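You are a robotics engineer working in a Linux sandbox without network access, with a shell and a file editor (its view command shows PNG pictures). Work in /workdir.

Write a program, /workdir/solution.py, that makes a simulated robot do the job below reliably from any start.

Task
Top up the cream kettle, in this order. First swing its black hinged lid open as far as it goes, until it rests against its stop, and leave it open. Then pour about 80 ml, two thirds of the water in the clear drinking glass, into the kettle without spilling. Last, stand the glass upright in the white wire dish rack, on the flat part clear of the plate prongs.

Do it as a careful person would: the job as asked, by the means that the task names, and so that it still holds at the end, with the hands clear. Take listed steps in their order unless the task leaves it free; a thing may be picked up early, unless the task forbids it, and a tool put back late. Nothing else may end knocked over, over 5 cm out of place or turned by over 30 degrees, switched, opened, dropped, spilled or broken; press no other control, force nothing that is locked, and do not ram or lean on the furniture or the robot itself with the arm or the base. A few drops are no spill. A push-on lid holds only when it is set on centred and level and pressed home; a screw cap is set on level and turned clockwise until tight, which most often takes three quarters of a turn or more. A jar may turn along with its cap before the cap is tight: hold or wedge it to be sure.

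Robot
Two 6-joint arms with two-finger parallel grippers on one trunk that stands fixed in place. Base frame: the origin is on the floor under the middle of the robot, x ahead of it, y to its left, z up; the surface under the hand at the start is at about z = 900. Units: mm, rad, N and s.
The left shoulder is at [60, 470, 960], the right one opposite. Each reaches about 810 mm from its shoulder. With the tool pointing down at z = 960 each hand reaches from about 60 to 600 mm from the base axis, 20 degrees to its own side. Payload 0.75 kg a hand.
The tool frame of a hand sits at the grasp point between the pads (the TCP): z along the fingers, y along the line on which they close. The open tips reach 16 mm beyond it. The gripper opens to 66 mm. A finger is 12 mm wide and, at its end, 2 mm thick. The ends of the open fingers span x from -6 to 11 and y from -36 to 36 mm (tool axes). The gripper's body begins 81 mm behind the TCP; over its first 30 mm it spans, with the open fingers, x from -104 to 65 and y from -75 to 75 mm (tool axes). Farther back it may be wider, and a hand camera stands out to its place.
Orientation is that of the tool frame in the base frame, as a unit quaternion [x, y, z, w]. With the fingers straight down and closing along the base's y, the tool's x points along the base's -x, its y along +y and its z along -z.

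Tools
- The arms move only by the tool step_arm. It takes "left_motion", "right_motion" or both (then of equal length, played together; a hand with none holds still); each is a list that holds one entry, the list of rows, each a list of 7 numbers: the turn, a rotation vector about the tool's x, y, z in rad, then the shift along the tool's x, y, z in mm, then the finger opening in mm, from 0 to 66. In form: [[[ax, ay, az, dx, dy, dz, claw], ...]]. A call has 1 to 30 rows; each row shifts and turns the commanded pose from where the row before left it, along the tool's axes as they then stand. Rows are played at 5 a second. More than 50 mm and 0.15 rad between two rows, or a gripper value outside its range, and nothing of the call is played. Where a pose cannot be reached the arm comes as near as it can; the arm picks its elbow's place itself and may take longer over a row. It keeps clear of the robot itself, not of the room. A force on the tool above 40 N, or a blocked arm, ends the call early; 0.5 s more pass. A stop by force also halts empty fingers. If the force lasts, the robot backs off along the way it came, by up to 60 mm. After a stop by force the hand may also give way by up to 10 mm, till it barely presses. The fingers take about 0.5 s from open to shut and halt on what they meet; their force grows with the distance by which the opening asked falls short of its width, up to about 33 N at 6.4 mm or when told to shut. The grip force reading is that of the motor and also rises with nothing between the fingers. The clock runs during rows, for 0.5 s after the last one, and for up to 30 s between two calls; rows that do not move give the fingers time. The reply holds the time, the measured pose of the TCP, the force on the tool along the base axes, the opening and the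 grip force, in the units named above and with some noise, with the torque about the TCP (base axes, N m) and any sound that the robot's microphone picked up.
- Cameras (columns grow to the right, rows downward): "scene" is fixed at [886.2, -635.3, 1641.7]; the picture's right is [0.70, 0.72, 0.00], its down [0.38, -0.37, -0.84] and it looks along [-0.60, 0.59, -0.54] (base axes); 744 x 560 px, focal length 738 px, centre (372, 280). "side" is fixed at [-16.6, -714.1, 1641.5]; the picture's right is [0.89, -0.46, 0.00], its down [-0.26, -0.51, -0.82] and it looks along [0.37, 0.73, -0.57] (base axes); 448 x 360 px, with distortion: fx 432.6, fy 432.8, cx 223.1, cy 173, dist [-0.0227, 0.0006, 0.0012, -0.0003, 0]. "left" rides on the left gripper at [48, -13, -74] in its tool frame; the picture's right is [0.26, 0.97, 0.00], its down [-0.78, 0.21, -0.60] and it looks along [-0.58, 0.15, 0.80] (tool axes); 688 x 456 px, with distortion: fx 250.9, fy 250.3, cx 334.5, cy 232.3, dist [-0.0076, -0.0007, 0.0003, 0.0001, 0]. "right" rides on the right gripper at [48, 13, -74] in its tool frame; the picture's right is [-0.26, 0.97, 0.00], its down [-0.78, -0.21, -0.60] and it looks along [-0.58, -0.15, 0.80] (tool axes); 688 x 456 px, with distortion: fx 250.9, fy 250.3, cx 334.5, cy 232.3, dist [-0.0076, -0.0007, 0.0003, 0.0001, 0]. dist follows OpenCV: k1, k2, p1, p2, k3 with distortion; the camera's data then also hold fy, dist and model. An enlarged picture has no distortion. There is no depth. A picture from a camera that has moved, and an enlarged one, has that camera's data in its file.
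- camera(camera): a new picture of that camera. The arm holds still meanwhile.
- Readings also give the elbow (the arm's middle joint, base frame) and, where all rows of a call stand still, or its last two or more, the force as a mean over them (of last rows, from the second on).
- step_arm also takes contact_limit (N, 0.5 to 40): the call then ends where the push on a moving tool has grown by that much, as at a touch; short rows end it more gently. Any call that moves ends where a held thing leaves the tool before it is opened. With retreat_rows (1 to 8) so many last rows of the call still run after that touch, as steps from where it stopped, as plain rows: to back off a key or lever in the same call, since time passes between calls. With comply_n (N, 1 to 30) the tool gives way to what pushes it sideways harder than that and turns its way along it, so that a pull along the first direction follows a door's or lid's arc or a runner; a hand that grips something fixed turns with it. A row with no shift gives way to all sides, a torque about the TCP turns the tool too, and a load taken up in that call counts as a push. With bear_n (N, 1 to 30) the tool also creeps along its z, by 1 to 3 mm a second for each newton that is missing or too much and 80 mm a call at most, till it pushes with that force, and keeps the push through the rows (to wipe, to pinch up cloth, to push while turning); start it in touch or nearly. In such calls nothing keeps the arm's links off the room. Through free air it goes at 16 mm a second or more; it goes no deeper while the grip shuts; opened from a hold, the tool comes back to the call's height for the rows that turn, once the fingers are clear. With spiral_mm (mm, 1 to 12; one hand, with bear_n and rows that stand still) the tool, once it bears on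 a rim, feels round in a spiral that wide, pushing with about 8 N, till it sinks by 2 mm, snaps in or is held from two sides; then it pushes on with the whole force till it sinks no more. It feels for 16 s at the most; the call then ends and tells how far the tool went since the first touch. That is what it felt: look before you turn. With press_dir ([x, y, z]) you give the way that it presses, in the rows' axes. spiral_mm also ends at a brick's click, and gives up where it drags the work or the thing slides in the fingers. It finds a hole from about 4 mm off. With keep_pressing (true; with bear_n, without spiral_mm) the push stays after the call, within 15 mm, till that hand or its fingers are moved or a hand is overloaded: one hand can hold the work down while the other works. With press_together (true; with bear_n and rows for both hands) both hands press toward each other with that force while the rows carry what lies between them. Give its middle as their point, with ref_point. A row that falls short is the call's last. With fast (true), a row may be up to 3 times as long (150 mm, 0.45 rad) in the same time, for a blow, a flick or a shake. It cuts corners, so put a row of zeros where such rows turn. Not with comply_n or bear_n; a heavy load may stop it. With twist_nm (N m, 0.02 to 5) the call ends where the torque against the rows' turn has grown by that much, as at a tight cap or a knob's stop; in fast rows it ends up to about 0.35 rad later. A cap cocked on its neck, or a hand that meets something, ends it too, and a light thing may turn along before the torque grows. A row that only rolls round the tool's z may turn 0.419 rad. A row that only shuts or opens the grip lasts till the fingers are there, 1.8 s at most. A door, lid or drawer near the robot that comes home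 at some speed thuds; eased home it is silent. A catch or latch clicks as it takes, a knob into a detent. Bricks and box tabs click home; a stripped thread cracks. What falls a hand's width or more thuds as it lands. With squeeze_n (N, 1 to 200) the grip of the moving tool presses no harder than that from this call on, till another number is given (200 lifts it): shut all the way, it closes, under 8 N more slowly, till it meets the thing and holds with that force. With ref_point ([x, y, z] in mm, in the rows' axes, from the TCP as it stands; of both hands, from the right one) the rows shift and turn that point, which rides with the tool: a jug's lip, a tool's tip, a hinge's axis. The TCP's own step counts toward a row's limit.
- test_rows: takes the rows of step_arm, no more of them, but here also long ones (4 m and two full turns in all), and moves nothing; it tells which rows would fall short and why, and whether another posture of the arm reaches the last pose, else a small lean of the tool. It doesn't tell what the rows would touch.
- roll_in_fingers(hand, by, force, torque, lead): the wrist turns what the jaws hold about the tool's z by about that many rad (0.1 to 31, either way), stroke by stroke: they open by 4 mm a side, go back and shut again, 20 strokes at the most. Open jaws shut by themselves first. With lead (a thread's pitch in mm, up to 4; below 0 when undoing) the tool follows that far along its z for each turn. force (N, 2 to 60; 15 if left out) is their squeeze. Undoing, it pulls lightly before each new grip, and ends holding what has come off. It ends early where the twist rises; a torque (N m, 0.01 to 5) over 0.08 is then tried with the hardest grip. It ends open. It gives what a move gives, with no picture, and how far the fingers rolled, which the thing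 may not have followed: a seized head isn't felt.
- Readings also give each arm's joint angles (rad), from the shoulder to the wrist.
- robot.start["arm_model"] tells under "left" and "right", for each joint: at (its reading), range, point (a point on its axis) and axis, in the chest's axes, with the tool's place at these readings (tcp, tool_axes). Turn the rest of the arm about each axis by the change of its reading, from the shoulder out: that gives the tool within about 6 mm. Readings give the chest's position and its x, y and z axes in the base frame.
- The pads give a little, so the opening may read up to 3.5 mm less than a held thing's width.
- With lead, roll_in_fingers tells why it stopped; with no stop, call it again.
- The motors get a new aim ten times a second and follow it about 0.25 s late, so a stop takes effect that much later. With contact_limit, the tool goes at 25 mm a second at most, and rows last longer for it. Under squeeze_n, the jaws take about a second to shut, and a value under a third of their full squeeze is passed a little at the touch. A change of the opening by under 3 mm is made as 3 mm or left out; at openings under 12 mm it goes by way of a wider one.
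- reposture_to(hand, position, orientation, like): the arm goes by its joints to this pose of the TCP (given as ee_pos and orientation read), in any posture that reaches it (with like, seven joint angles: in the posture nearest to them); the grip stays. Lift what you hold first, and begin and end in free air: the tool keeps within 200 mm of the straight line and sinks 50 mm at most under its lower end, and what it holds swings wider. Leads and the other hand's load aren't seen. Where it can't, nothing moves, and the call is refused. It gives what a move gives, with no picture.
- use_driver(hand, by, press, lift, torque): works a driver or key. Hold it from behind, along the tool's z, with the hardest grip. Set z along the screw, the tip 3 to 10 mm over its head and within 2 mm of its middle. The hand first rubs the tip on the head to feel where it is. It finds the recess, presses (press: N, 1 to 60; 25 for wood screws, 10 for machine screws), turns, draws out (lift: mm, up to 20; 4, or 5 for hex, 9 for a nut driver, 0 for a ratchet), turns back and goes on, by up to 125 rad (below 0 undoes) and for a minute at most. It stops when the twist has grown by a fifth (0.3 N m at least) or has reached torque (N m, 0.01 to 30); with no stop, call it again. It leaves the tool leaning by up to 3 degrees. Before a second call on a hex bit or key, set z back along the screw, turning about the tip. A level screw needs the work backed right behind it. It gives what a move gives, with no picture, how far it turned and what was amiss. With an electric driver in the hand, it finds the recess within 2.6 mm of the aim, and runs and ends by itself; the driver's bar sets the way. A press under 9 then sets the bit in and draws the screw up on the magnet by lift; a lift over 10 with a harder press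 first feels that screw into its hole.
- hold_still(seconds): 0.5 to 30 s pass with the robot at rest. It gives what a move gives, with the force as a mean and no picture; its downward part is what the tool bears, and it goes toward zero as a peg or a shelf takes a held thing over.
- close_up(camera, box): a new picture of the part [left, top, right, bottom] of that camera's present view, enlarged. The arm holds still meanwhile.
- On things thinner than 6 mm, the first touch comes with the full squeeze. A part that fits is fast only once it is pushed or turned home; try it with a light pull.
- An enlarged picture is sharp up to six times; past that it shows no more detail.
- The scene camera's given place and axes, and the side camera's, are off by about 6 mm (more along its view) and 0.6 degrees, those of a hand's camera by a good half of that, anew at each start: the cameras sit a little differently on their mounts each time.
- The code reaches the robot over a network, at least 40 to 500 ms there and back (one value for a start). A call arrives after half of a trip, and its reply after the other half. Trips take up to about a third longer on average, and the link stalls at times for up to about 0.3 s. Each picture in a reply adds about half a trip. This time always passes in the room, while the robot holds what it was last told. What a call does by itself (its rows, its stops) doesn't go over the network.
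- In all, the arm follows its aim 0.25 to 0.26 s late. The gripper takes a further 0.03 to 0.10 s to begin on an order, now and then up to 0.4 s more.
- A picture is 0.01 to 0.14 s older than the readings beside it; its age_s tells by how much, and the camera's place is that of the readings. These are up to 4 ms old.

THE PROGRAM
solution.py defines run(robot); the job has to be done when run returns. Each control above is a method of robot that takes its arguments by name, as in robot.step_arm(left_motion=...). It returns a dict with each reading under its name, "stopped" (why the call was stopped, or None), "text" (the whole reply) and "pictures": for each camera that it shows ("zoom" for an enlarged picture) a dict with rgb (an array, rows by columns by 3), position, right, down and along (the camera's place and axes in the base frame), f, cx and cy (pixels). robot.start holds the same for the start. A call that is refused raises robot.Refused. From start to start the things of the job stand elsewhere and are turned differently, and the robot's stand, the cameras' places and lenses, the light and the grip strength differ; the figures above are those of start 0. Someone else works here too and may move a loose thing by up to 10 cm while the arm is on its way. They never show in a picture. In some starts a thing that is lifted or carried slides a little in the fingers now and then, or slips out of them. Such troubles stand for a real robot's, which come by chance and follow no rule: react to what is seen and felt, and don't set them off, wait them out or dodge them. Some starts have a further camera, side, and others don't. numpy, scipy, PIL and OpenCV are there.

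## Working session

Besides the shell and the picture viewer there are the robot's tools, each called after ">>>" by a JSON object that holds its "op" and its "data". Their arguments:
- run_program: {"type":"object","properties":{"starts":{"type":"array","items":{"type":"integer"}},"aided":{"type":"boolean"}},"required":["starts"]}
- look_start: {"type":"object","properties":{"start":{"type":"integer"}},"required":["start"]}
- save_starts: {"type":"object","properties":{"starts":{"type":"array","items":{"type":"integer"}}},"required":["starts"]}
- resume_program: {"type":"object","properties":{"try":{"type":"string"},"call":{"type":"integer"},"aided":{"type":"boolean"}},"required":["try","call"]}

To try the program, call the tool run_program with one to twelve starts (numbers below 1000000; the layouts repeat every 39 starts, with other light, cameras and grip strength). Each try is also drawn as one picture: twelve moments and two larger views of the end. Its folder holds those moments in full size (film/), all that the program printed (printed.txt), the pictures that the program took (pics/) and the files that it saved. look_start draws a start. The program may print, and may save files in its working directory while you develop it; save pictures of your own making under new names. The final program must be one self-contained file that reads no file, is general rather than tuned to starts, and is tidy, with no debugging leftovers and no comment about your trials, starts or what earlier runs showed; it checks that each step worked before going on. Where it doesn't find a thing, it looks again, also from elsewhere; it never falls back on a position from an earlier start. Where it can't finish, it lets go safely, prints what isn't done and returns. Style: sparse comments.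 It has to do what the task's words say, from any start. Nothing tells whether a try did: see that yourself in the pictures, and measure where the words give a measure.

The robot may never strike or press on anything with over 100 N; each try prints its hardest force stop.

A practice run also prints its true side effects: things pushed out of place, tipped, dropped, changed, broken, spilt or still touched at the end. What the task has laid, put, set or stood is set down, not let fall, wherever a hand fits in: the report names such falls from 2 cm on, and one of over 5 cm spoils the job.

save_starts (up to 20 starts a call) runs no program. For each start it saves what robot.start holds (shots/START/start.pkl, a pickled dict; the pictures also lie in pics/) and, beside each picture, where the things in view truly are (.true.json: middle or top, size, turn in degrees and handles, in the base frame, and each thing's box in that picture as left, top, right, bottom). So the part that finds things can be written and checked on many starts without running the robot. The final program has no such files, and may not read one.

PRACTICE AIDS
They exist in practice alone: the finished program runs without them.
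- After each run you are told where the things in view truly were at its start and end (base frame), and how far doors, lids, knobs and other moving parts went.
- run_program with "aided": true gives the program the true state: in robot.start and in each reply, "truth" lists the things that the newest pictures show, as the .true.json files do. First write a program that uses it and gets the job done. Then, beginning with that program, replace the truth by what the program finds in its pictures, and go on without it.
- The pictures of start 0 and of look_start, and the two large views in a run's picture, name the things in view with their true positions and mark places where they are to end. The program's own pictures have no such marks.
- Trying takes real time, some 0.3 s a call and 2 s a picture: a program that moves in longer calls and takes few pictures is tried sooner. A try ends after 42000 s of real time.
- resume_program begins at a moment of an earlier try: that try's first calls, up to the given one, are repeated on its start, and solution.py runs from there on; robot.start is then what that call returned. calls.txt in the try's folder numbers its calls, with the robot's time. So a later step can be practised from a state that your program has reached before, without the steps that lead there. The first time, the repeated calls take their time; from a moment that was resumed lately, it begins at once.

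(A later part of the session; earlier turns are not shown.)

```bash
cd /workdir && wc -l src/*.py && cat src/1_core.py src/2_shapes.py
```

```text
  135 src/1_core.py
  236 src/2_shapes.py
  320 src/3_vision.py
   97 src/4_find.py
  266 src/5_plan.py
  146 src/6_rig.py
  458 src/7_job.py
 1658 total
"""Top up the kettle: open its lid, pour two thirds of the glass into it, stand the glass in the rack.

Wire models of the kettle, the glass, the rack and the fingers are fitted to the pictures. One filter
keeps their places together with the errors of the arms and cameras. Units are mm, rad and ml.
"""
import itertools
from copy import deepcopy

import cv2
import numpy as np
from scipy.ndimage import maximum_filter
from scipy.spatial.transform import Rotation

rad = np.radians
COUNTER = 900.0
EX, EY, EZ = np.eye(3)


class Trouble(Exception):
    """A step could not be finished."""


# ---------------------------------------------------------------- geometry

def norm(v):
    return np.linalg.norm(v, axis=-1)


def unit(v):
    v = np.asarray(v, float)
    return v / np.maximum(norm(v), 1e-9)[..., None]


def wrap(angle):
    return (angle + np.pi) % (2 * np.pi) - np.pi


def vec(*parts):
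    return np.stack(np.broadcast_arrays(*parts), -1).astype(float)


def grid(*axes):
    return np.stack(np.meshgrid(*axes, indexing="ij"), -1).reshape(-1, len(axes))


def spin(axis, angle):
    """Poses turned about the x, y or z axis."""
    angle = np.asarray(angle, float)
    i, j = (axis + 1) % 3, (axis + 2) % 3
    T = np.zeros(angle.shape + (4, 4))
    T[..., axis, axis] = T[..., 3, 3] = 1
    T[..., i, i] = T[..., j, j] = np.cos(angle)
    T[..., j, i] = np.sin(angle)
    T[..., i, j] = -np.sin(angle)
    return T


def shift(t):
    t = np.asarray(t, float)
    T = np.zeros(t.shape[:-1] + (4, 4)) + np.eye(4)
    T[..., :3, 3] = t
    return T


def twist(v):
    """Poses from a rotation vector and a shift."""
    v = np.asarray(v, float)
    T = shift(v[..., 3:])
    T[..., :3, :3] = Rotation.from_rotvec(v[..., :3].reshape(-1, 3)).as_matrix().reshape(T.shape[:-2] + (3, 3))
    return T


def untwist(T):
    turn = Rotation.from_matrix(T[..., :3, :3].reshape(-1, 3, 3)).as_rotvec()
    return np.concatenate([turn.reshape(T.shape[:-2] + (3,)), T[..., :3, 3]], -1)


inv = np.linalg.inv


def place(T, points):
    return points @ np.swapaxes(T[..., :3, :3], -1, -2) + T[..., None, :3, 3]


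def aim(point, heading, pitch, roll=0.0):
    """Tool pose with the fingers on a compass heading, pitched down from level."""
    return shift(point) @ spin(2, heading) @ spin(1, np.pi / 2 + np.asarray(pitch)) @ spin(2, roll)


def bearing(v):
    return np.arctan2(v[..., 1], v[..., 0])


def compass(angle):
    return vec(np.cos(angle), np.sin(angle), 0)


# ---------------------------------------------------------------- arm kinematics

SHOULDER = {"left": np.array([60.0, 470, 960]), "right": np.array([60.0, -470, 960])}
OTHER = {"left": "right", "right": "left"}
JOINT_LOW = np.array([-2.0, -1.6, 0.45, -2.8, 0.22, -2.8])
JOINT_HIGH = np.array([2.0, 1.13, 2.8, 2.8, 2.08, 2.8])
UPPER_ARM, FOREARM, HAND, ELBOW_KINK = 306.0, 300.0, 200.0, 0.196


def links(side, q):
    """Elbow, wrist centre and tool pose for joint angles."""
    q = np.moveaxis(q, -1, 0)
    base = shift(SHOULDER[side]) @ spin(2, q[0])
    elbow = base @ spin(1, q[1] + ELBOW_KINK) @ shift(UPPER_ARM * EZ)
    wrist = elbow @ spin(1, q[2] - ELBOW_KINK) @ shift(FOREARM * EZ)
    tool = wrist @ spin(2, q[3]) @ spin(1, q[4]) @ spin(2, q[5]) @ shift(HAND * EZ)
    return elbow[..., :3, 3], wrist[..., :3, 3], tool


def forward(side, q):
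    return links(side, q)[2]


def inverse(side, T):
    """Joint angles with the elbow up and the wrist bent forward; out of reach, the elbow is straight."""
    w = T[..., :3, 3] - HAND * T[..., :3, 2] - SHOULDER[side]
    yaw = bearing(w)
    bend = np.arccos(np.clip((norm(w) ** 2 - UPPER_ARM ** 2 - FOREARM ** 2) / (2 * UPPER_ARM * FOREARM), -1, 1))
    lean = np.arctan2(norm(w[..., :2]), w[..., 2]) - np.arctan2(FOREARM * np.sin(bend), UPPER_ARM + FOREARM * np.cos(bend))
    M = spin(1, -lean - bend) @ spin(2, -yaw) @ T
    return vec(yaw, lean - ELBOW_KINK, bend + ELBOW_KINK, np.arctan2(M[..., 1, 2], M[..., 0, 2]),
               np.arccos(np.clip(M[..., 2, 2], -1, 1)), np.arctan2(M[..., 2, 1], -M[..., 2, 0]))


def joint_room(q):
    return np.minimum(q - JOINT_LOW, JOINT_HIGH - q).min(-1)


# ---------------------------------------------------------------- shapes
# Kettle frame: on the counter under its axis, x toward the handle. Rack frame: flat part at x < 0.

KETTLE_Z = np.array([0, 25, 110, 185, 196.0])
KETTLE_R = np.array([79, 78.5, 69.2, 60.4, 60])
KETTLE_TOP, KETTLE_MOUTH = 196.0, 54.0
HANDLE = np.array([[64, 0, 176], [99, 0, 179], [116, 0, 169], [122, 0, 156], [125, 0, 110], [127.5, 0, 66],
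                   [116, 0, 45], [84, 0, 37.0]])
SWITCH = np.array([[70, -85, 22.0]])
SPOUT = np.array([[-45, 35, 197], [-57, 20, 197], [-75, 5, 197], [-75, -5, 197], [-57, -20, 197], [-45, -35, 197.0]])
SPOUT_RIM = np.array([-57, 21, 197.0])
HINGE = np.array([61.5, 0, 199])
KNOB = np.array([-13, 0, 222.0])
LID_R, LID_CUT, LID_OPEN = 58.7, -43.5, rad(82)

GLASS_Z = np.array([0, 5, 12, 22, 30, 40, 50, 60, 70, 85, 100, 112.0])
GLASS_R = np.array([24.5, 26, 25, 22.8, 23.5, 26, 28, 29.2, 29.6, 29.6, 29.3, 28.8])
GLASS_H, RIM_R, WALL, GLASS_FLOOR = 112.0, 28.1, 1.8, 12.0

RACK_RAILS = [(157, 207, 126, 6), (155, 205, 77, 4), (151.6, 201.5, 26, 5)]
RACK_WIRES = [-175, -145, -95, -65, -35, -5, 25, 55, 85, 115, 145, 175]
RACK_SPINES = [-87.6, -2.7, 100]
RACK_FLOOR, PRONG_TOP = 27.5, 96.0

BRIGHT_LINE, DARK_LINE, STEP, ANY_STEP = range(4)


def marks(points, along, kind, width=0.0, bright=0.0):
    """Rows of point, tangent, direction of the brighter side, kind and line width."""
    n = len(points)
    return np.column_stack([points, np.broadcast_to(unit(along), (n, 3)), np.broadcast_to(bright, (n, 3)),
                            np.full(n, kind), np.full(n, width)])


def moved(T, m):
    R = T[:3, :3].T
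    return np.column_stack([place(T, m[:, :3]), m[:, 3:6] @ R, m[:, 6:9] @ R, m[:, 9:]])


def line(a, b, n, *style):
    return marks(np.linspace(a, b, n), np.subtract(b, a), *style)


def ring(r, z, angles, kind, width=0.0, outward=0.0, upward=0.0):
    c, s = np.cos(angles), np.sin(angles)
    return marks(vec(r * c, r * s, z), vec(-s, c, 0), kind, width, vec(outward * c, outward * s, upward))


def flanks(eye, r, z, kind, width=0.0):
    """The two outlines of a turned body as seen from the eye."""
    slope = np.gradient(r, z)
    cosine = (r + slope * (eye[2] - z)) / max(norm(eye[:2]), 1)
    sides = []
    for sign in (1, -1):
        a = bearing(eye) + sign * np.arccos(np.clip(cosine, -1, 1))
        c, s = np.cos(a), np.sin(a)
        sides.append(marks(vec(r * c, r * s, z), vec(slope * c, slope * s, 1), kind, width)[abs(cosine) < 0.9])
    return np.vstack(sides)


def polyline(corners, n):
    t = np.linspace(0, len(corners) - 1, n)
    return vec(*[np.interp(t, range(len(corners)), c) for c in corners.T])


def lid_pose(angle):
    return shift(HINGE) @ spin(1, angle) @ shift(-HINGE)


def kettle_body_marks(eye):
    around = rad(np.arange(0, 360, 6))
    near = around[np.cos(around - bearing(eye)) > 0.15]
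    z = np.arange(25, 186, 7.0)
    return np.vstack([ring(78.9, 15.2, near, STEP, upward=1), ring(78.9, 2.6, near, STEP, upward=-1),
                      flanks(eye, np.interp(z, KETTLE_Z, KETTLE_R), z, ANY_STEP),
                      ring(59.4, 191, near[abs(near - np.pi) > 0.8], STEP, upward=-1)])


def handle_marks(eye):
    centre = polyline(HANDLE, 26)[1:-1]
    along = np.gradient(centre, axis=0)
    out = unit(np.cross(along, eye - centre))
    clear = abs((unit(along) * unit(eye - centre)).sum(1)) < 0.85
    return np.vstack([marks(centre + 11.5 * s * out, along, STEP, 0, s * out)[clear] for s in (1, -1)])


def spout_marks():
    edge = polyline(SPOUT, 14)
    along = np.gradient(edge, axis=0)
    return marks(edge, along, STEP, 0, np.cross(along, EZ))


def lid_marks(eye, raised):
    around = rad(np.r_[20:140:5, 225:345:5])
    if not raised:
        return ring(LID_R, 198.7, around[np.cos(around - bearing(eye)) < 0.15], STEP, outward=1)
    return np.vstack([ring(LID_R, 199, around, STEP, outward=1),
                      line([LID_CUT, -34, 200], [LID_CUT, 34, 200], 14, STEP, 0, -EX)])


def glass_marks(eye):
    z = np.arange(36, 108, 3.0)
    around = rad(np.arange(0, 360, 5))
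    near = around[np.cos(around - bearing(eye)) > 0.3]
    return np.vstack([ring(RIM_R, GLASS_H - 0.8, around, DARK_LINE, 1.6),
                      flanks(eye, np.interp(z, GLASS_Z, GLASS_R) - 0.6, z, DARK_LINE, 1.2),
                      ring(GLASS_R[0], 0.5, near, ANY_STEP)])


def rack_marks():
    parts = []
    for (a, b, z, d), s in itertools.product(RACK_RAILS, (1, -1)):
        parts += [line([s * a, -180, z], [s * a, 180, z], 20, BRIGHT_LINE, d),
                  line([-130, s * b, z], [130, s * b, z], 14, BRIGHT_LINE, d)]
    for y in RACK_WIRES:
        parts.append(line([-135, y, 26], [135, y, 26], 8, BRIGHT_LINE, 3))
        parts += [line([s * 152, y, 45], [s * 155, y, 112], 3, BRIGHT_LINE, 3) for s in (1, -1)]
        if -100 < y < 120:
            parts.append(line([25, y, 93.6], [75, y, 93.6], 3, BRIGHT_LINE, 3))
    return np.vstack(parts + [line([x, -190, 22], [x, 190, 22], 14, BRIGHT_LINE, 3.5) for x in RACK_SPINES])


RACK_MARKS = rack_marks()

# One finger in the tool frame, y counted from its pad: the ends of its inner edge, its outer edge and its tip.
FINGER_EDGES = np.array([[-1.78, -0.17, 14.4], [-15.77, 3.69, -25], [8.46, 2.65, 13.1], [15.58, 15.9, -20],
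                         [-0.75, -0.21, 15.17], [6.05, -0.08, 15.51]])
FINGER_HULL = np.array([[-2, 0, 16], [11, 0, 16], [11, 2.5, 16], [-28, 5, -50], [-28, 28, -50], [31, 5, -47],
                        [34, 5, -60], [34, 29, -60], [31, 29, -45], [-25, 5, -76], [-25, 29, -76], [30, 5, -76]])


def both_fingers(points, opening):
    return [(points + [0, opening / 2, 0]) * [1, s, 1] for s in (1, -1)]


def finger_marks(opening):
    parts = []
    for s, (a, b, c, d, e, f) in zip((1, -1), both_fingers(FINGER_EDGES, opening)):
        parts += [line(a, b, 20, STEP, 0, -s * EY), line(c, d, 20, STEP, 0, EX + s * EY), line(e, f, 6, STEP, 0, EZ)]
    return np.vstack(parts)


def hand_balls(side, opening):
    """The hand as balls (x, y, z, radius) in the tool frame; the first six are the finger ends."""
    tips = [[4, 1, 10, 6], [3, 2, 0, 8], [3, 4, -11, 10]]
    roots = [[x * k, y, z, r] for y, z, r, k in ((9, -24, 11, 9), (14, -40, 13, 14), (16, -56, 14, 17), (16, -70, 14, 14))
             for x in (-1, 1.1)]
    balls = [[x, s * (y + opening / 2), z, r] for part in (tips, roots) for x, y, z, r in part for s in (1, -1)]
    balls += [[x, y, -90, 18] for x in (-10, 10) for y in (-64, -42, -20, 0, 20, 42, 64)]
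    lens = -13 if side == "left" else 13
    balls += [[55, lens, -84, 14], [33, lens, -87, 10], [-12, 0, -112, 32], [-50, 0, -122, 18]]
    balls += [[x, y, z, 22] for x, z in ((-96, -113), (-78, -122)) for y in (-9, 9)]
    return np.array(balls + [[0, 0, z, 36] for z in (-145, -175, -205)], float)


GLASS_BALLS = np.array([[(r - 5) * np.cos(a), (r - 5) * np.sin(a), z, 6]
                        for z, r in ((5, 26), (25, 24), (45, 27), (60, 29.5), (75, 29.6), (90, 29.6), (107, 29))
                        for a in rad(np.arange(0, 360, 45))])


def arm_balls(side, q, opening, load=None):
    """Centres and radii of the balls that cover an arm, and the glass that it holds at the pose `load`."""
    elbow, wrist, tool = links(side, q)
    balls = hand_balls(side, opening)
    if load is not None:
        balls = np.vstack([balls, np.column_stack([place(load, GLASS_BALLS[:, :3]), GLASS_BALLS[:, 3]])])
    t = np.linspace(0, 1, 8)[:, None]
    centres = [place(tool, balls[:, :3]), wrist[..., None, :] + t * (elbow - wrist)[..., None, :],
               elbow[..., None, :] + t[1:6] * (SHOULDER[side] - elbow)[..., None, :]]
    return np.concatenate(centres, -2), np.r_[balls[:, 3], np.full(13, 38.0)]


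def outside(*gaps):
    """Signed distance to a box-like solid from the gaps along its axes."""
    gaps = np.stack(np.broadcast_arrays(*gaps), -1)
    return norm(np.maximum(gaps, 0)) + np.minimum(gaps.max(-1), 0)


def kettle_distance(p):
    x, y, z = np.moveaxis(p, -1, 0)
    body = outside(np.hypot(x, y) - np.interp(z, KETTLE_Z, KETTLE_R), z - KETTLE_TOP - 1)
    spout = outside(np.hypot(x + 62, y) - 20, abs(z - 180) - 17)
    grip = outside(abs(x - 90) - 38, abs(y) - 1, abs(z - 108) - 71) - 11
    return np.minimum(np.minimum(body, spout), np.minimum(grip, norm(p - SWITCH[0]) - 30))


def lid_distance(p, angle, knob=True):
    p = p - HINGE
    c, s = np.cos(angle), np.sin(angle)
    p = vec(c * p[..., 0] - s * p[..., 2], p[..., 1], s * p[..., 0] + c * p[..., 2]) + HINGE
    r = norm(p[..., :2])
    disc = outside(r - LID_R, LID_CUT - p[..., 0], p[..., 2] - np.interp(r, [0, 30, 59], [208, 206, 201]), 194 - p[..., 2])
    return np.minimum(disc, norm(p - KNOB) - 13) if knob else disc


def glass_distance(p):
    return outside(norm(p[..., :2]) - GLASS_R.max(), p[..., 2] - GLASS_H)


def rack_distance(p):
    x, y, z = np.moveaxis(p, -1, 0)
    fence = outside(abs(outside(abs(x) - 136, abs(y) - 186) - 19) - 5, z - 129)
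    prongs = outside(abs(x - 49) - 54, abs(y - 10) - 107, z - PRONG_TOP)
    return np.minimum(np.minimum(fence, prongs), outside(abs(x) - 168, abs(y) - 223, z - RACK_FLOOR))


def bore(z):
    return np.interp(z, GLASS_Z, GLASS_R) - WALL


def glass_cells():
    """The inside of the glass as points of one cubic millimetre times `size` cubed."""
    size = 1.5
    across = np.arange(-30, 30, size) + size / 2
    p = grid(across, across, np.arange(GLASS_FLOOR + size / 2, GLASS_H, size))
    return p[norm(p[:, :2]) < bore(p[:, 2])], size ** 3 / 1000


CELLS, CELL_ML = glass_cells()


def volume_at(level):
    return np.clip((level - CELLS[:, 2]) / 1.5 + 0.5, 0, 1).sum() * CELL_ML


def volume_kept(tilt):
    """What the glass holds when it is tilted that far."""
    down = np.array([np.sin(tilt), 0, -np.cos(tilt)])
    return np.clip((CELLS - [GLASS_R[-1] - WALL, 0, GLASS_H]) @ down / 1.5 + 0.5, 0, 1).sum() * CELL_ML


def tilt_keeping(volume):
    tilts = rad(np.arange(100, 10, -2.0))
    return np.interp(volume, [volume_kept(t) for t in tilts], tilts)
```

```bash
cd /workdir && cat src/7_job.py
```

```text
# ---------------------------------------------------------------- the job

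THINGS = ("rack", "kettle", "lid", "glass", "held", "fingers")
WANTED_ML, WANTED_SHARE = 80.0, 2 / 3
# Where a hand goes to search: x, y toward its own side and z, then heading, pitch and roll in degrees.
SEARCH_POSES = [("left", (250, 330, 1270), (-30, 66, 0)), ("right", (250, 260, 1270), (-55, 62, 0)),
                ("left", (230, 200, 1290), (-40, 75, 20)), ("left", (280, 400, 1260), (10, 75, 0)),
                ("right", (280, 380, 1270), (0, 70, 0))]


class Job(Rig):
    def __init__(self, robot):
        super().__init__(robot)
        self.fixed = [camera for camera in ("scene", "side") if camera in robot.start["pictures"]]
        self.todo = ["open the kettle's lid", "pour the water", "stand the glass in the rack"]
        self.spots = []  # where the glass may be set down

    # ------------------------------------------------------------ looking

    def observe(self, view, names=THINGS):
        """Take in a picture; returns the things that it shows where they were thought to be."""
        world = self.world
        present = world.known | ({"fingers"} if view.camera in self.arms and view.camera != world.hand else set())
        names = [name for name in names if name in present]
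        if view.camera in self.arms:
            world.loosen(view.camera, 0.06 * SPREADS[view.camera])
        while names:
            fitted, shares = world.fitted(view, names)
            names = [name for name in shares if shares[name] > ENOUGH[name]]
            if len(names) == len(shares):
                self.world = fitted
                break
        return names

    def middle(self, name):
        if name == "held":
            return place(self.tool(self.world.hand) @ self.world.load(), 56 * EZ[None])[0]
        return self.world.pose(name)[:3, 3] + {"kettle": 140, "glass": 56, "rack": 60}[name] * EZ

    def close_up(self, camera, name):
        return self.shoot(camera, self.middle(name), {"kettle": 190, "rack": 260}.get(name, 80))

    def look_from(self, side, name, roll=0.0):
        """Bring a hand's camera over a thing; returns the picture, or None if it can't get there."""
        distance, pitch = (150, 58) if name == "glass" else (240, 42)
        point = self.middle(name)
        q = plan_lookout(self.world, side, self.arms[side].q, point, distance, rad(pitch), roll)
        if q is None:
            return None
        self.travel(side, q)
        return self.shoot(side)

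    def still_there(self, name, side):
        """Whether the hand's camera or a fixed one shows the thing at its known place."""
        if name in self.observe(self.shoot(side)):
            return True
        return any(name in self.observe(self.close_up(camera, name)) for camera in self.fixed)

    def search_views(self):
        """Growing lists of pictures of the counter, from ever more places."""
        views = [self.shoot("scene")]
        for side, position, angles in SEARCH_POSES:
            if side != self.world.hand:
                self.park(OTHER[side])
                sign = 1 if side == "left" else -1
                self.travel(side, self.world.joints(side, aim(np.multiply(position, [1, sign, 1]), *rad(angles) * [sign, 1, sign])))
                views = views[:1] + views[1:][-1:] + [self.shoot(side)]
                yield views

    def find(self, *names):
        """Search the counter for things."""
        missing = list(names)
        self.world.known -= {*names, *(["lid"] if "kettle" in names else [])}
        for views in self.search_views():
            self.observe(views[-1])
            for name in list(missing):
                for turn in rad([0, 180, 90, 270]) if name == "rack" else [0]:
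                    world = located(self.world, views, "body" if name == "kettle" else name, turn)
                    if world is not None:
                        self.world = world
                        missing.remove(name)
                        break
            if not missing:
                break
        else:
            raise Trouble("could not find the " + " and the ".join(missing))
        if "kettle" in names:
            self.study_kettle(views[-1:])

    def study_kettle(self, views):
        """Look at the kettle from both sides to tell where its handle is and how its lid stands."""
        for side in self.arms:
            if side != self.world.hand:
                self.park(OTHER[side])
                for roll in (0.5, -0.5):
                    view = self.look_from(side, "kettle", roll)
                    if view is not None:
                        self.world.known.add("body")
                        self.observe(view, ["rack", "body", "glass", "fingers"])
                        views.append(view)
        views.append(self.close_up("scene", "kettle"))
        self.world["kettle"][2] = best_angle(self.world, views, "kettle", rad(np.arange(0, 360, 5)), ["ends"])
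        self.world.loosen("kettle", [0.5, 0.5, 0.06])
        for view in views[::-1]:
            self.observe(view, ["kettle"])
        self.read_lid(views)

    def read_lid(self, views):
        self.world.reset("lid", best_angle(self.world, views, "lid", rad(np.arange(0, 91, 3)), ["lid"]), [0.03])
        for view in views:
            self.observe(view, ["lid"])
        self.world.reset("lid", np.clip(self.world["lid"], 0, LID_OPEN))
        return self.world["lid"][0]

    def inspect_glass(self, side):
        """Look at the glass from above, searching for it if it is gone; returns the views that show it."""
        for _ in range(3):
            if "glass" not in self.world.known:
                self.find("glass")
            self.world.loosen("glass", [2, 2])
            for eye in (side, OTHER[side]):
                self.park(OTHER[eye])
                whole = self.look_from(eye, "glass")
                if whole is not None:
                    self.observe(whole)
                    views = [self.close_up(camera, "glass") for camera in (eye, "scene")]
                    views = [view for view in views if self.observe(view, ["glass"])]
                    if views:
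                        self.spots = bare_spots(self.world, [whole, self.shoot("scene")])
                        self.park(OTHER[side])
                        return views
                    break
            self.world.known.discard("glass")
        raise Trouble("could not get a clear view of the glass")

    def water(self):
        """How much water the standing glass holds."""
        readings = []
        for _ in range(3):
            readings += [water_level(self.world, view) for view in self.inspect_glass("left")]
            level, clarity = max(readings, key=lambda reading: reading[1])
            if clarity > 0.3:
                return volume_at(np.mean([z for z, c in readings if c > 0.6 * clarity and abs(z - level) < 4]))
        raise Trouble("could not see the water in the glass")

    # ------------------------------------------------------------ handling

    def park(self, side):
        arm = self.arms[side]
        if side != self.world.hand and self.miss(side, arm.home) > 20:
            self.travel(side, arm.home)

    def back_off(self, side, distance):
        self.glide(side, [self.tool(side) @ shift(-distance * EZ)], 2 * SLOW)

    def reach(self, side, pose, within=1.2):
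        self.glide(side, [pose], SLOW)
        self.settle(side, pose, within)

    def press_on(self, side, direction, limit):
        """Move in short steps until something stops the tool; returns whether it did."""
        start = self.tool(side)
        gone = 0.0
        for sent in np.arange(4, limit + 1, 4.0):
            self.glide(side, [shift(sent * direction) @ start], SLOW, False)
            before, gone = gone, (self.tool(side) - start)[:3, 3] @ direction
            if gone - before < 1.8 and sent - gone > 4.5:
                return True
        return False

    # ------------------------------------------------------------ the lid

    def open_lid(self):
        for _ in range(5):
            try:
                self.swing_lid()
            except Trouble as trouble:
                print("lid:", trouble)
            if self.lid_is_open():
                return
        raise Trouble("the lid would not stay open")

    def lid_is_open(self):
        views = []
        for side in ("right", "left"):
            self.park(side)
            self.grip(side, OPEN)
        self.world.known.discard("lid")
        self.world.loosen("kettle", [3, 3, 0.04])
        views = [self.close_up("scene", "kettle"), self.look_from("left", "kettle")]
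        views = [view for view in views if view is not None]
        if sum("kettle" in self.observe(view) for view in views):
            self.read_lid(views)
        else:
            self.find("kettle")
        return self.world["lid"][0] > LID_OPEN - rad(7)

    def swing_lid(self):
        """One hand holds the kettle down by its rim while the other takes the knob over."""
        plan = plan_opening(self.world)[1]
        if plan is None:
            raise Trouble("the knob is out of reach")
        side, grip, share, rest = plan
        helper, arm = OTHER[side], self.arms[side]

        def over_rim(height):
            return shift(height * EZ) @ self.world.pose("kettle") @ rest

        def at_knob(angle, back=0):
            return knob_path(self.world, grip, share, angle) @ shift(-back * EZ)

        def check(hand):
            if not self.still_there("kettle", hand):
                raise Trouble("the kettle is not where it was")

        self.park(side)
        arm.claw, self.arms[helper].claw = KNOB_GAP, 0.0
        self.travel(helper, self.world.joints(helper, over_rim(60)))
        check(helper)
        try:
            self.reach(helper, over_rim(12))
            shut = self.world["lid"][0]
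            self.travel(side, self.world.joints(side, at_knob(shut, 90)))
            check(side)
            if not self.press_on(helper, -EZ, 36):
                raise Trouble("the rim was not felt")
            touch = self.arms[helper].command
            self.play(helper, [shift(-depth * EZ) @ touch for depth in (5, 10, 15, 20, 25, 25)])
            self.world.loosen("kettle", [1.5, 1.5, 0.015])
            self.reach(side, at_knob(shut, 35))
            check(side)
            try:
                self.reach(side, at_knob(shut), 2)
                self.relax(side)
                if not 18 < self.grip(side, 0.0) < 27:
                    raise Trouble("the fingers missed the knob")
                self.pull_knob(side, at_knob, shut)
            finally:
                self.relax(side)
                self.grip(side, 38.0)
                self.back_off(side, 60)
        finally:
            self.relax(helper)
            self.glide(helper, [shift(30 * EZ) @ self.tool(helper)], SLOW)
            self.park(side)

    def pull_knob(self, side, at_knob, shut):
        arm = self.arms[side]

        def swung():
            x, _, z = place(inv(self.world.pose("kettle")) @ self.tool(side), 6 * EZ[None])[0] - HINGE
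            return np.arctan2(z, -x)

        def check():
            if arm.opening < 14:
                raise Trouble("the knob slipped out of the fingers")

        start, command = swung(), arm.command
        upward = self.world.pose("kettle")[:3, :3] @ unit([0.2, 0, 1])
        for pull in range(8, 54, 5):
            self.play(side, [shift(pull * upward) @ command] * 2)
            check()
            if swung() - start > rad(4):
                break
        else:
            raise Trouble("the lid's catch does not give")
        self.relax(side)
        angle = shut + swung() - start
        for sent in rad([25, 45, 60, 70, 76, 79, 82, 85, 88, 91, 94]):
            if sent > angle:
                self.glide(side, at_knob(np.linspace(angle, sent, 4)[1:]), SLOW, False)
                check()
                before, angle = angle, shut + swung() - start
                self.world.reset("lid", min(angle, LID_OPEN))
                if angle > rad(77) and angle - before < rad(1.3):
                    break
        self.world.reset("lid", LID_OPEN)

    # ------------------------------------------------------------ the glass

    def take(self, side, grips):
        """Pick the glass up with the best of these grips."""
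        arm, doubted = self.arms[side], None
        for _ in range(6):
            self.inspect_glass(side)
            spot = self.world.pose("glass")[:3, 3]
            plan = plan_take(self.world, side, spot, grips)[1]
            if plan is None:
                raise Trouble(f"the {side} hand can't reach the glass")
            grip, stand = plan

            def at_glass(back):
                return shift(self.world.pose("glass")[:3, 3] - spot) @ stand @ grip @ shift(-back * EZ)

            # Where the low view is no good, a second look from above that finds the glass unmoved has to do.
            trusted = doubted is not None and norm(spot - doubted) < 4
            arm.claw = OPEN
            self.travel(side, self.world.joints(side, at_glass(100)))
            for back in (50, 0):
                if not self.still_there("glass", side) and not trusted:
                    doubted = spot
                    break
                self.reach(side, at_glass(back), 1.2 if back else 2)
            else:
                self.relax(side)
                if 50 < self.grip(side, 0.0) < 62 and self.lift(side, grip):
                    return
                self.drop_hold(side)
            self.glide(side, [at_glass(100)], 2 * SLOW)
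        raise Trouble("could not pick up the glass")

    def lift(self, side, grip):
        world = self.world
        world.hand, world.grip, self.arms[side].payload = side, inv(grip), 0.25
        world.reset("held")
        world.known.discard("glass")
        try:
            self.glide(side, [shift(35 * EZ) @ self.tool(side)], SLOW)
        except Trouble as trouble:
            print("lift:", trouble)
        return self.grip(side, 0.0) > 45

    def drop_hold(self, side, floor=COUNTER):
        """Open the fingers; the glass is taken to stand below where it was held."""
        world, arm = self.world, self.arms[side]
        if world.hand == side:
            world.reset("glass", self.middle("held")[:2], [2, 2])
            world.known.discard("held")
            world.hand, world.grip, world.floor, arm.payload = None, None, floor, 0.0
        self.relax(side)
        self.grip(side, OPEN)

    def check_hold(self, side):
        """See how the glass now lies in the fingers."""
        if self.arms[side].opening < 45:
            raise Trouble("the glass slipped out of the fingers")
        self.world.loosen("held", SPREADS["held"])
        self.observe(self.shoot(side))
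        self.observe(self.close_up("scene", "held"), ["held"])

    def stand_glass(self, side, path, floor):
        """Lower the glass along poses of it, the last of which is just above the floor, and let go of it."""
        self.travel(side, self.world.joints(side, path()[0] @ inv(self.world.load())))
        self.check_hold(side)
        self.glide(side, path() @ inv(self.world.load()), 1.5 * SLOW)
        self.check_hold(side)
        self.settle(side, path()[-1] @ inv(self.world.load()))
        if not self.press_on(side, -EZ, 40):
            raise Trouble("the glass found nothing to stand on")
        self.drop_hold(side, floor)
        self.back_off(side, 95 if floor == COUNTER else 55)

    def set_down(self, side, next_user=()):
        """Stand the glass on the counter, where the next hand can take it."""
        grips = [(0, inv(self.world.load()))]
        spot = plan_spot(self.world, self.spots, [(side, grips), *next_user])[1]
        if spot is None:
            spot = plan_spot(self.world, self.spots, [(side, grips)])[1]
        if spot is None:
            raise Trouble("no place to stand the glass")
        stand = plan_take(self.world, side, spot, grips)[1][1]
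        self.stand_glass(side, lambda: shift(np.array([[45], [10]]) * EZ) @ stand, COUNTER)

    def fetch(self, purpose, sides):
        """Pick the glass up with the hand that suits the purpose best, passing it on if that hand can't reach it."""
        world, spot = self.world, self.world.pose("glass")[:3, 3]
        grips = {side: grip_options(world, side, purpose) for side in sides}
        cost, side, relay = cheapest([(plan_take(world, side, spot, grips[side])[0] + 3 * (side == "right"), side, None) for side in sides])
        for user in sides:
            if grips[user] and cheapest(grips[user])[0] + 20 < cost:
                for mover in SHOULDER:
                    extra, plan = plan_take(world, mover, spot, CARRY_GRIPS)
                    if plan is not None:
                        users = [(mover, [(0, plan[0])]), (user, grips[user])]
                        total = 10 + 0.5 * extra + plan_spot(world, self.spots, users)[0]
                        cost, side, relay = cheapest([(cost, side, relay), (total, user, users[0])])
        if cost == np.inf:
            raise Trouble("no arm can bring the glass there")
        if relay is not None:
            self.take(*relay)
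            self.set_down(relay[0], [(side, grips[side])])
        self.take(side, grips[side])
        return side

    def top_up(self):
        full = left = self.water()
        keep = aim_for = full - (WANTED_ML + WANTED_SHARE * full) / 2
        for _ in range(4):
            tilts = tilt_keeping(left), tilt_keeping(aim_for)
            side = self.fetch(tilts, list(SHOULDER))
            self.pour(side, *tilts)
            self.set_down(side, [("left", grip_options(self.world, "left", "rack"))])
            left = self.water()
            print(f"poured {full - left:.0f} of {full:.0f} ml")
            if left < keep + 8:
                return
            aim_for -= 0.6 * min(left - keep, 15)
        raise Trouble("too little water would run out")

    def pour(self, side, onset, last):
        pour = cheapest(plan_pour(self.world, side, self.world.load(), onset, last))[1]
        if pour is None:
            raise Trouble("no way to tilt the glass over the kettle")

        def tools(*tilts):
            return pour_path(self.world, pour, np.array(tilts, float), onset) @ inv(self.world.load())

        def tilt(start, end, pace):
            self.glide(side, tools(*np.linspace(start, end, 8)[1:]), pace)

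        def check():
            self.check_hold(side)
            if not self.still_there("kettle", side):
                raise Trouble("the kettle is not where it was")

        ready = onset - rad(12)
        self.travel(side, self.world.joints(side, tools(0)[0]))
        check()
        tilt(0, ready, CARRY)
        try:
            check()
            self.settle(side, tools(ready)[0], 2.5)
            tilt(ready, last - rad(2), 5)
            self.check_hold(side)
            self.settle(side, tools(last)[0], 1.5)
            self.read(self.robot.hold_still(seconds=3))
        finally:
            now = np.arccos((self.tool(side) @ self.world.load())[2, 2])
            tilt(now, 0, CARRY)

    def rack_glass(self):
        self.fetch("rack", ["left"])
        berth = cheapest(plan_berth(self.world, self.world.load()))[1]
        if berth is None:
            raise Trouble("no way into the rack")
        self.stand_glass("left", lambda: rack_path(self.world, berth, np.array([130, 100, 70, 40, 10.0])), COUNTER + RACK_FLOOR)
        self.world.loosen("glass", [3, 3])
        seen = self.still_there("glass", "left")
        self.park("left")
        if not seen:
            raise Trouble("the glass is not seen standing in the rack")

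    def work(self):
        for side in self.arms:
            self.observe(self.view(side, self.robot.start["pictures"][side]), ["fingers"])
        self.find("rack", "kettle", "glass")
        for step in (self.open_lid, self.top_up, self.rack_glass):
            step()
            self.todo.pop(0)


def run(robot):
    job = Job(robot)
    try:
        job.work()
    except (Trouble, robot.Refused) as trouble:
        print("Stopped:", trouble)
        print("Not done:", "; ".join(job.todo))
```

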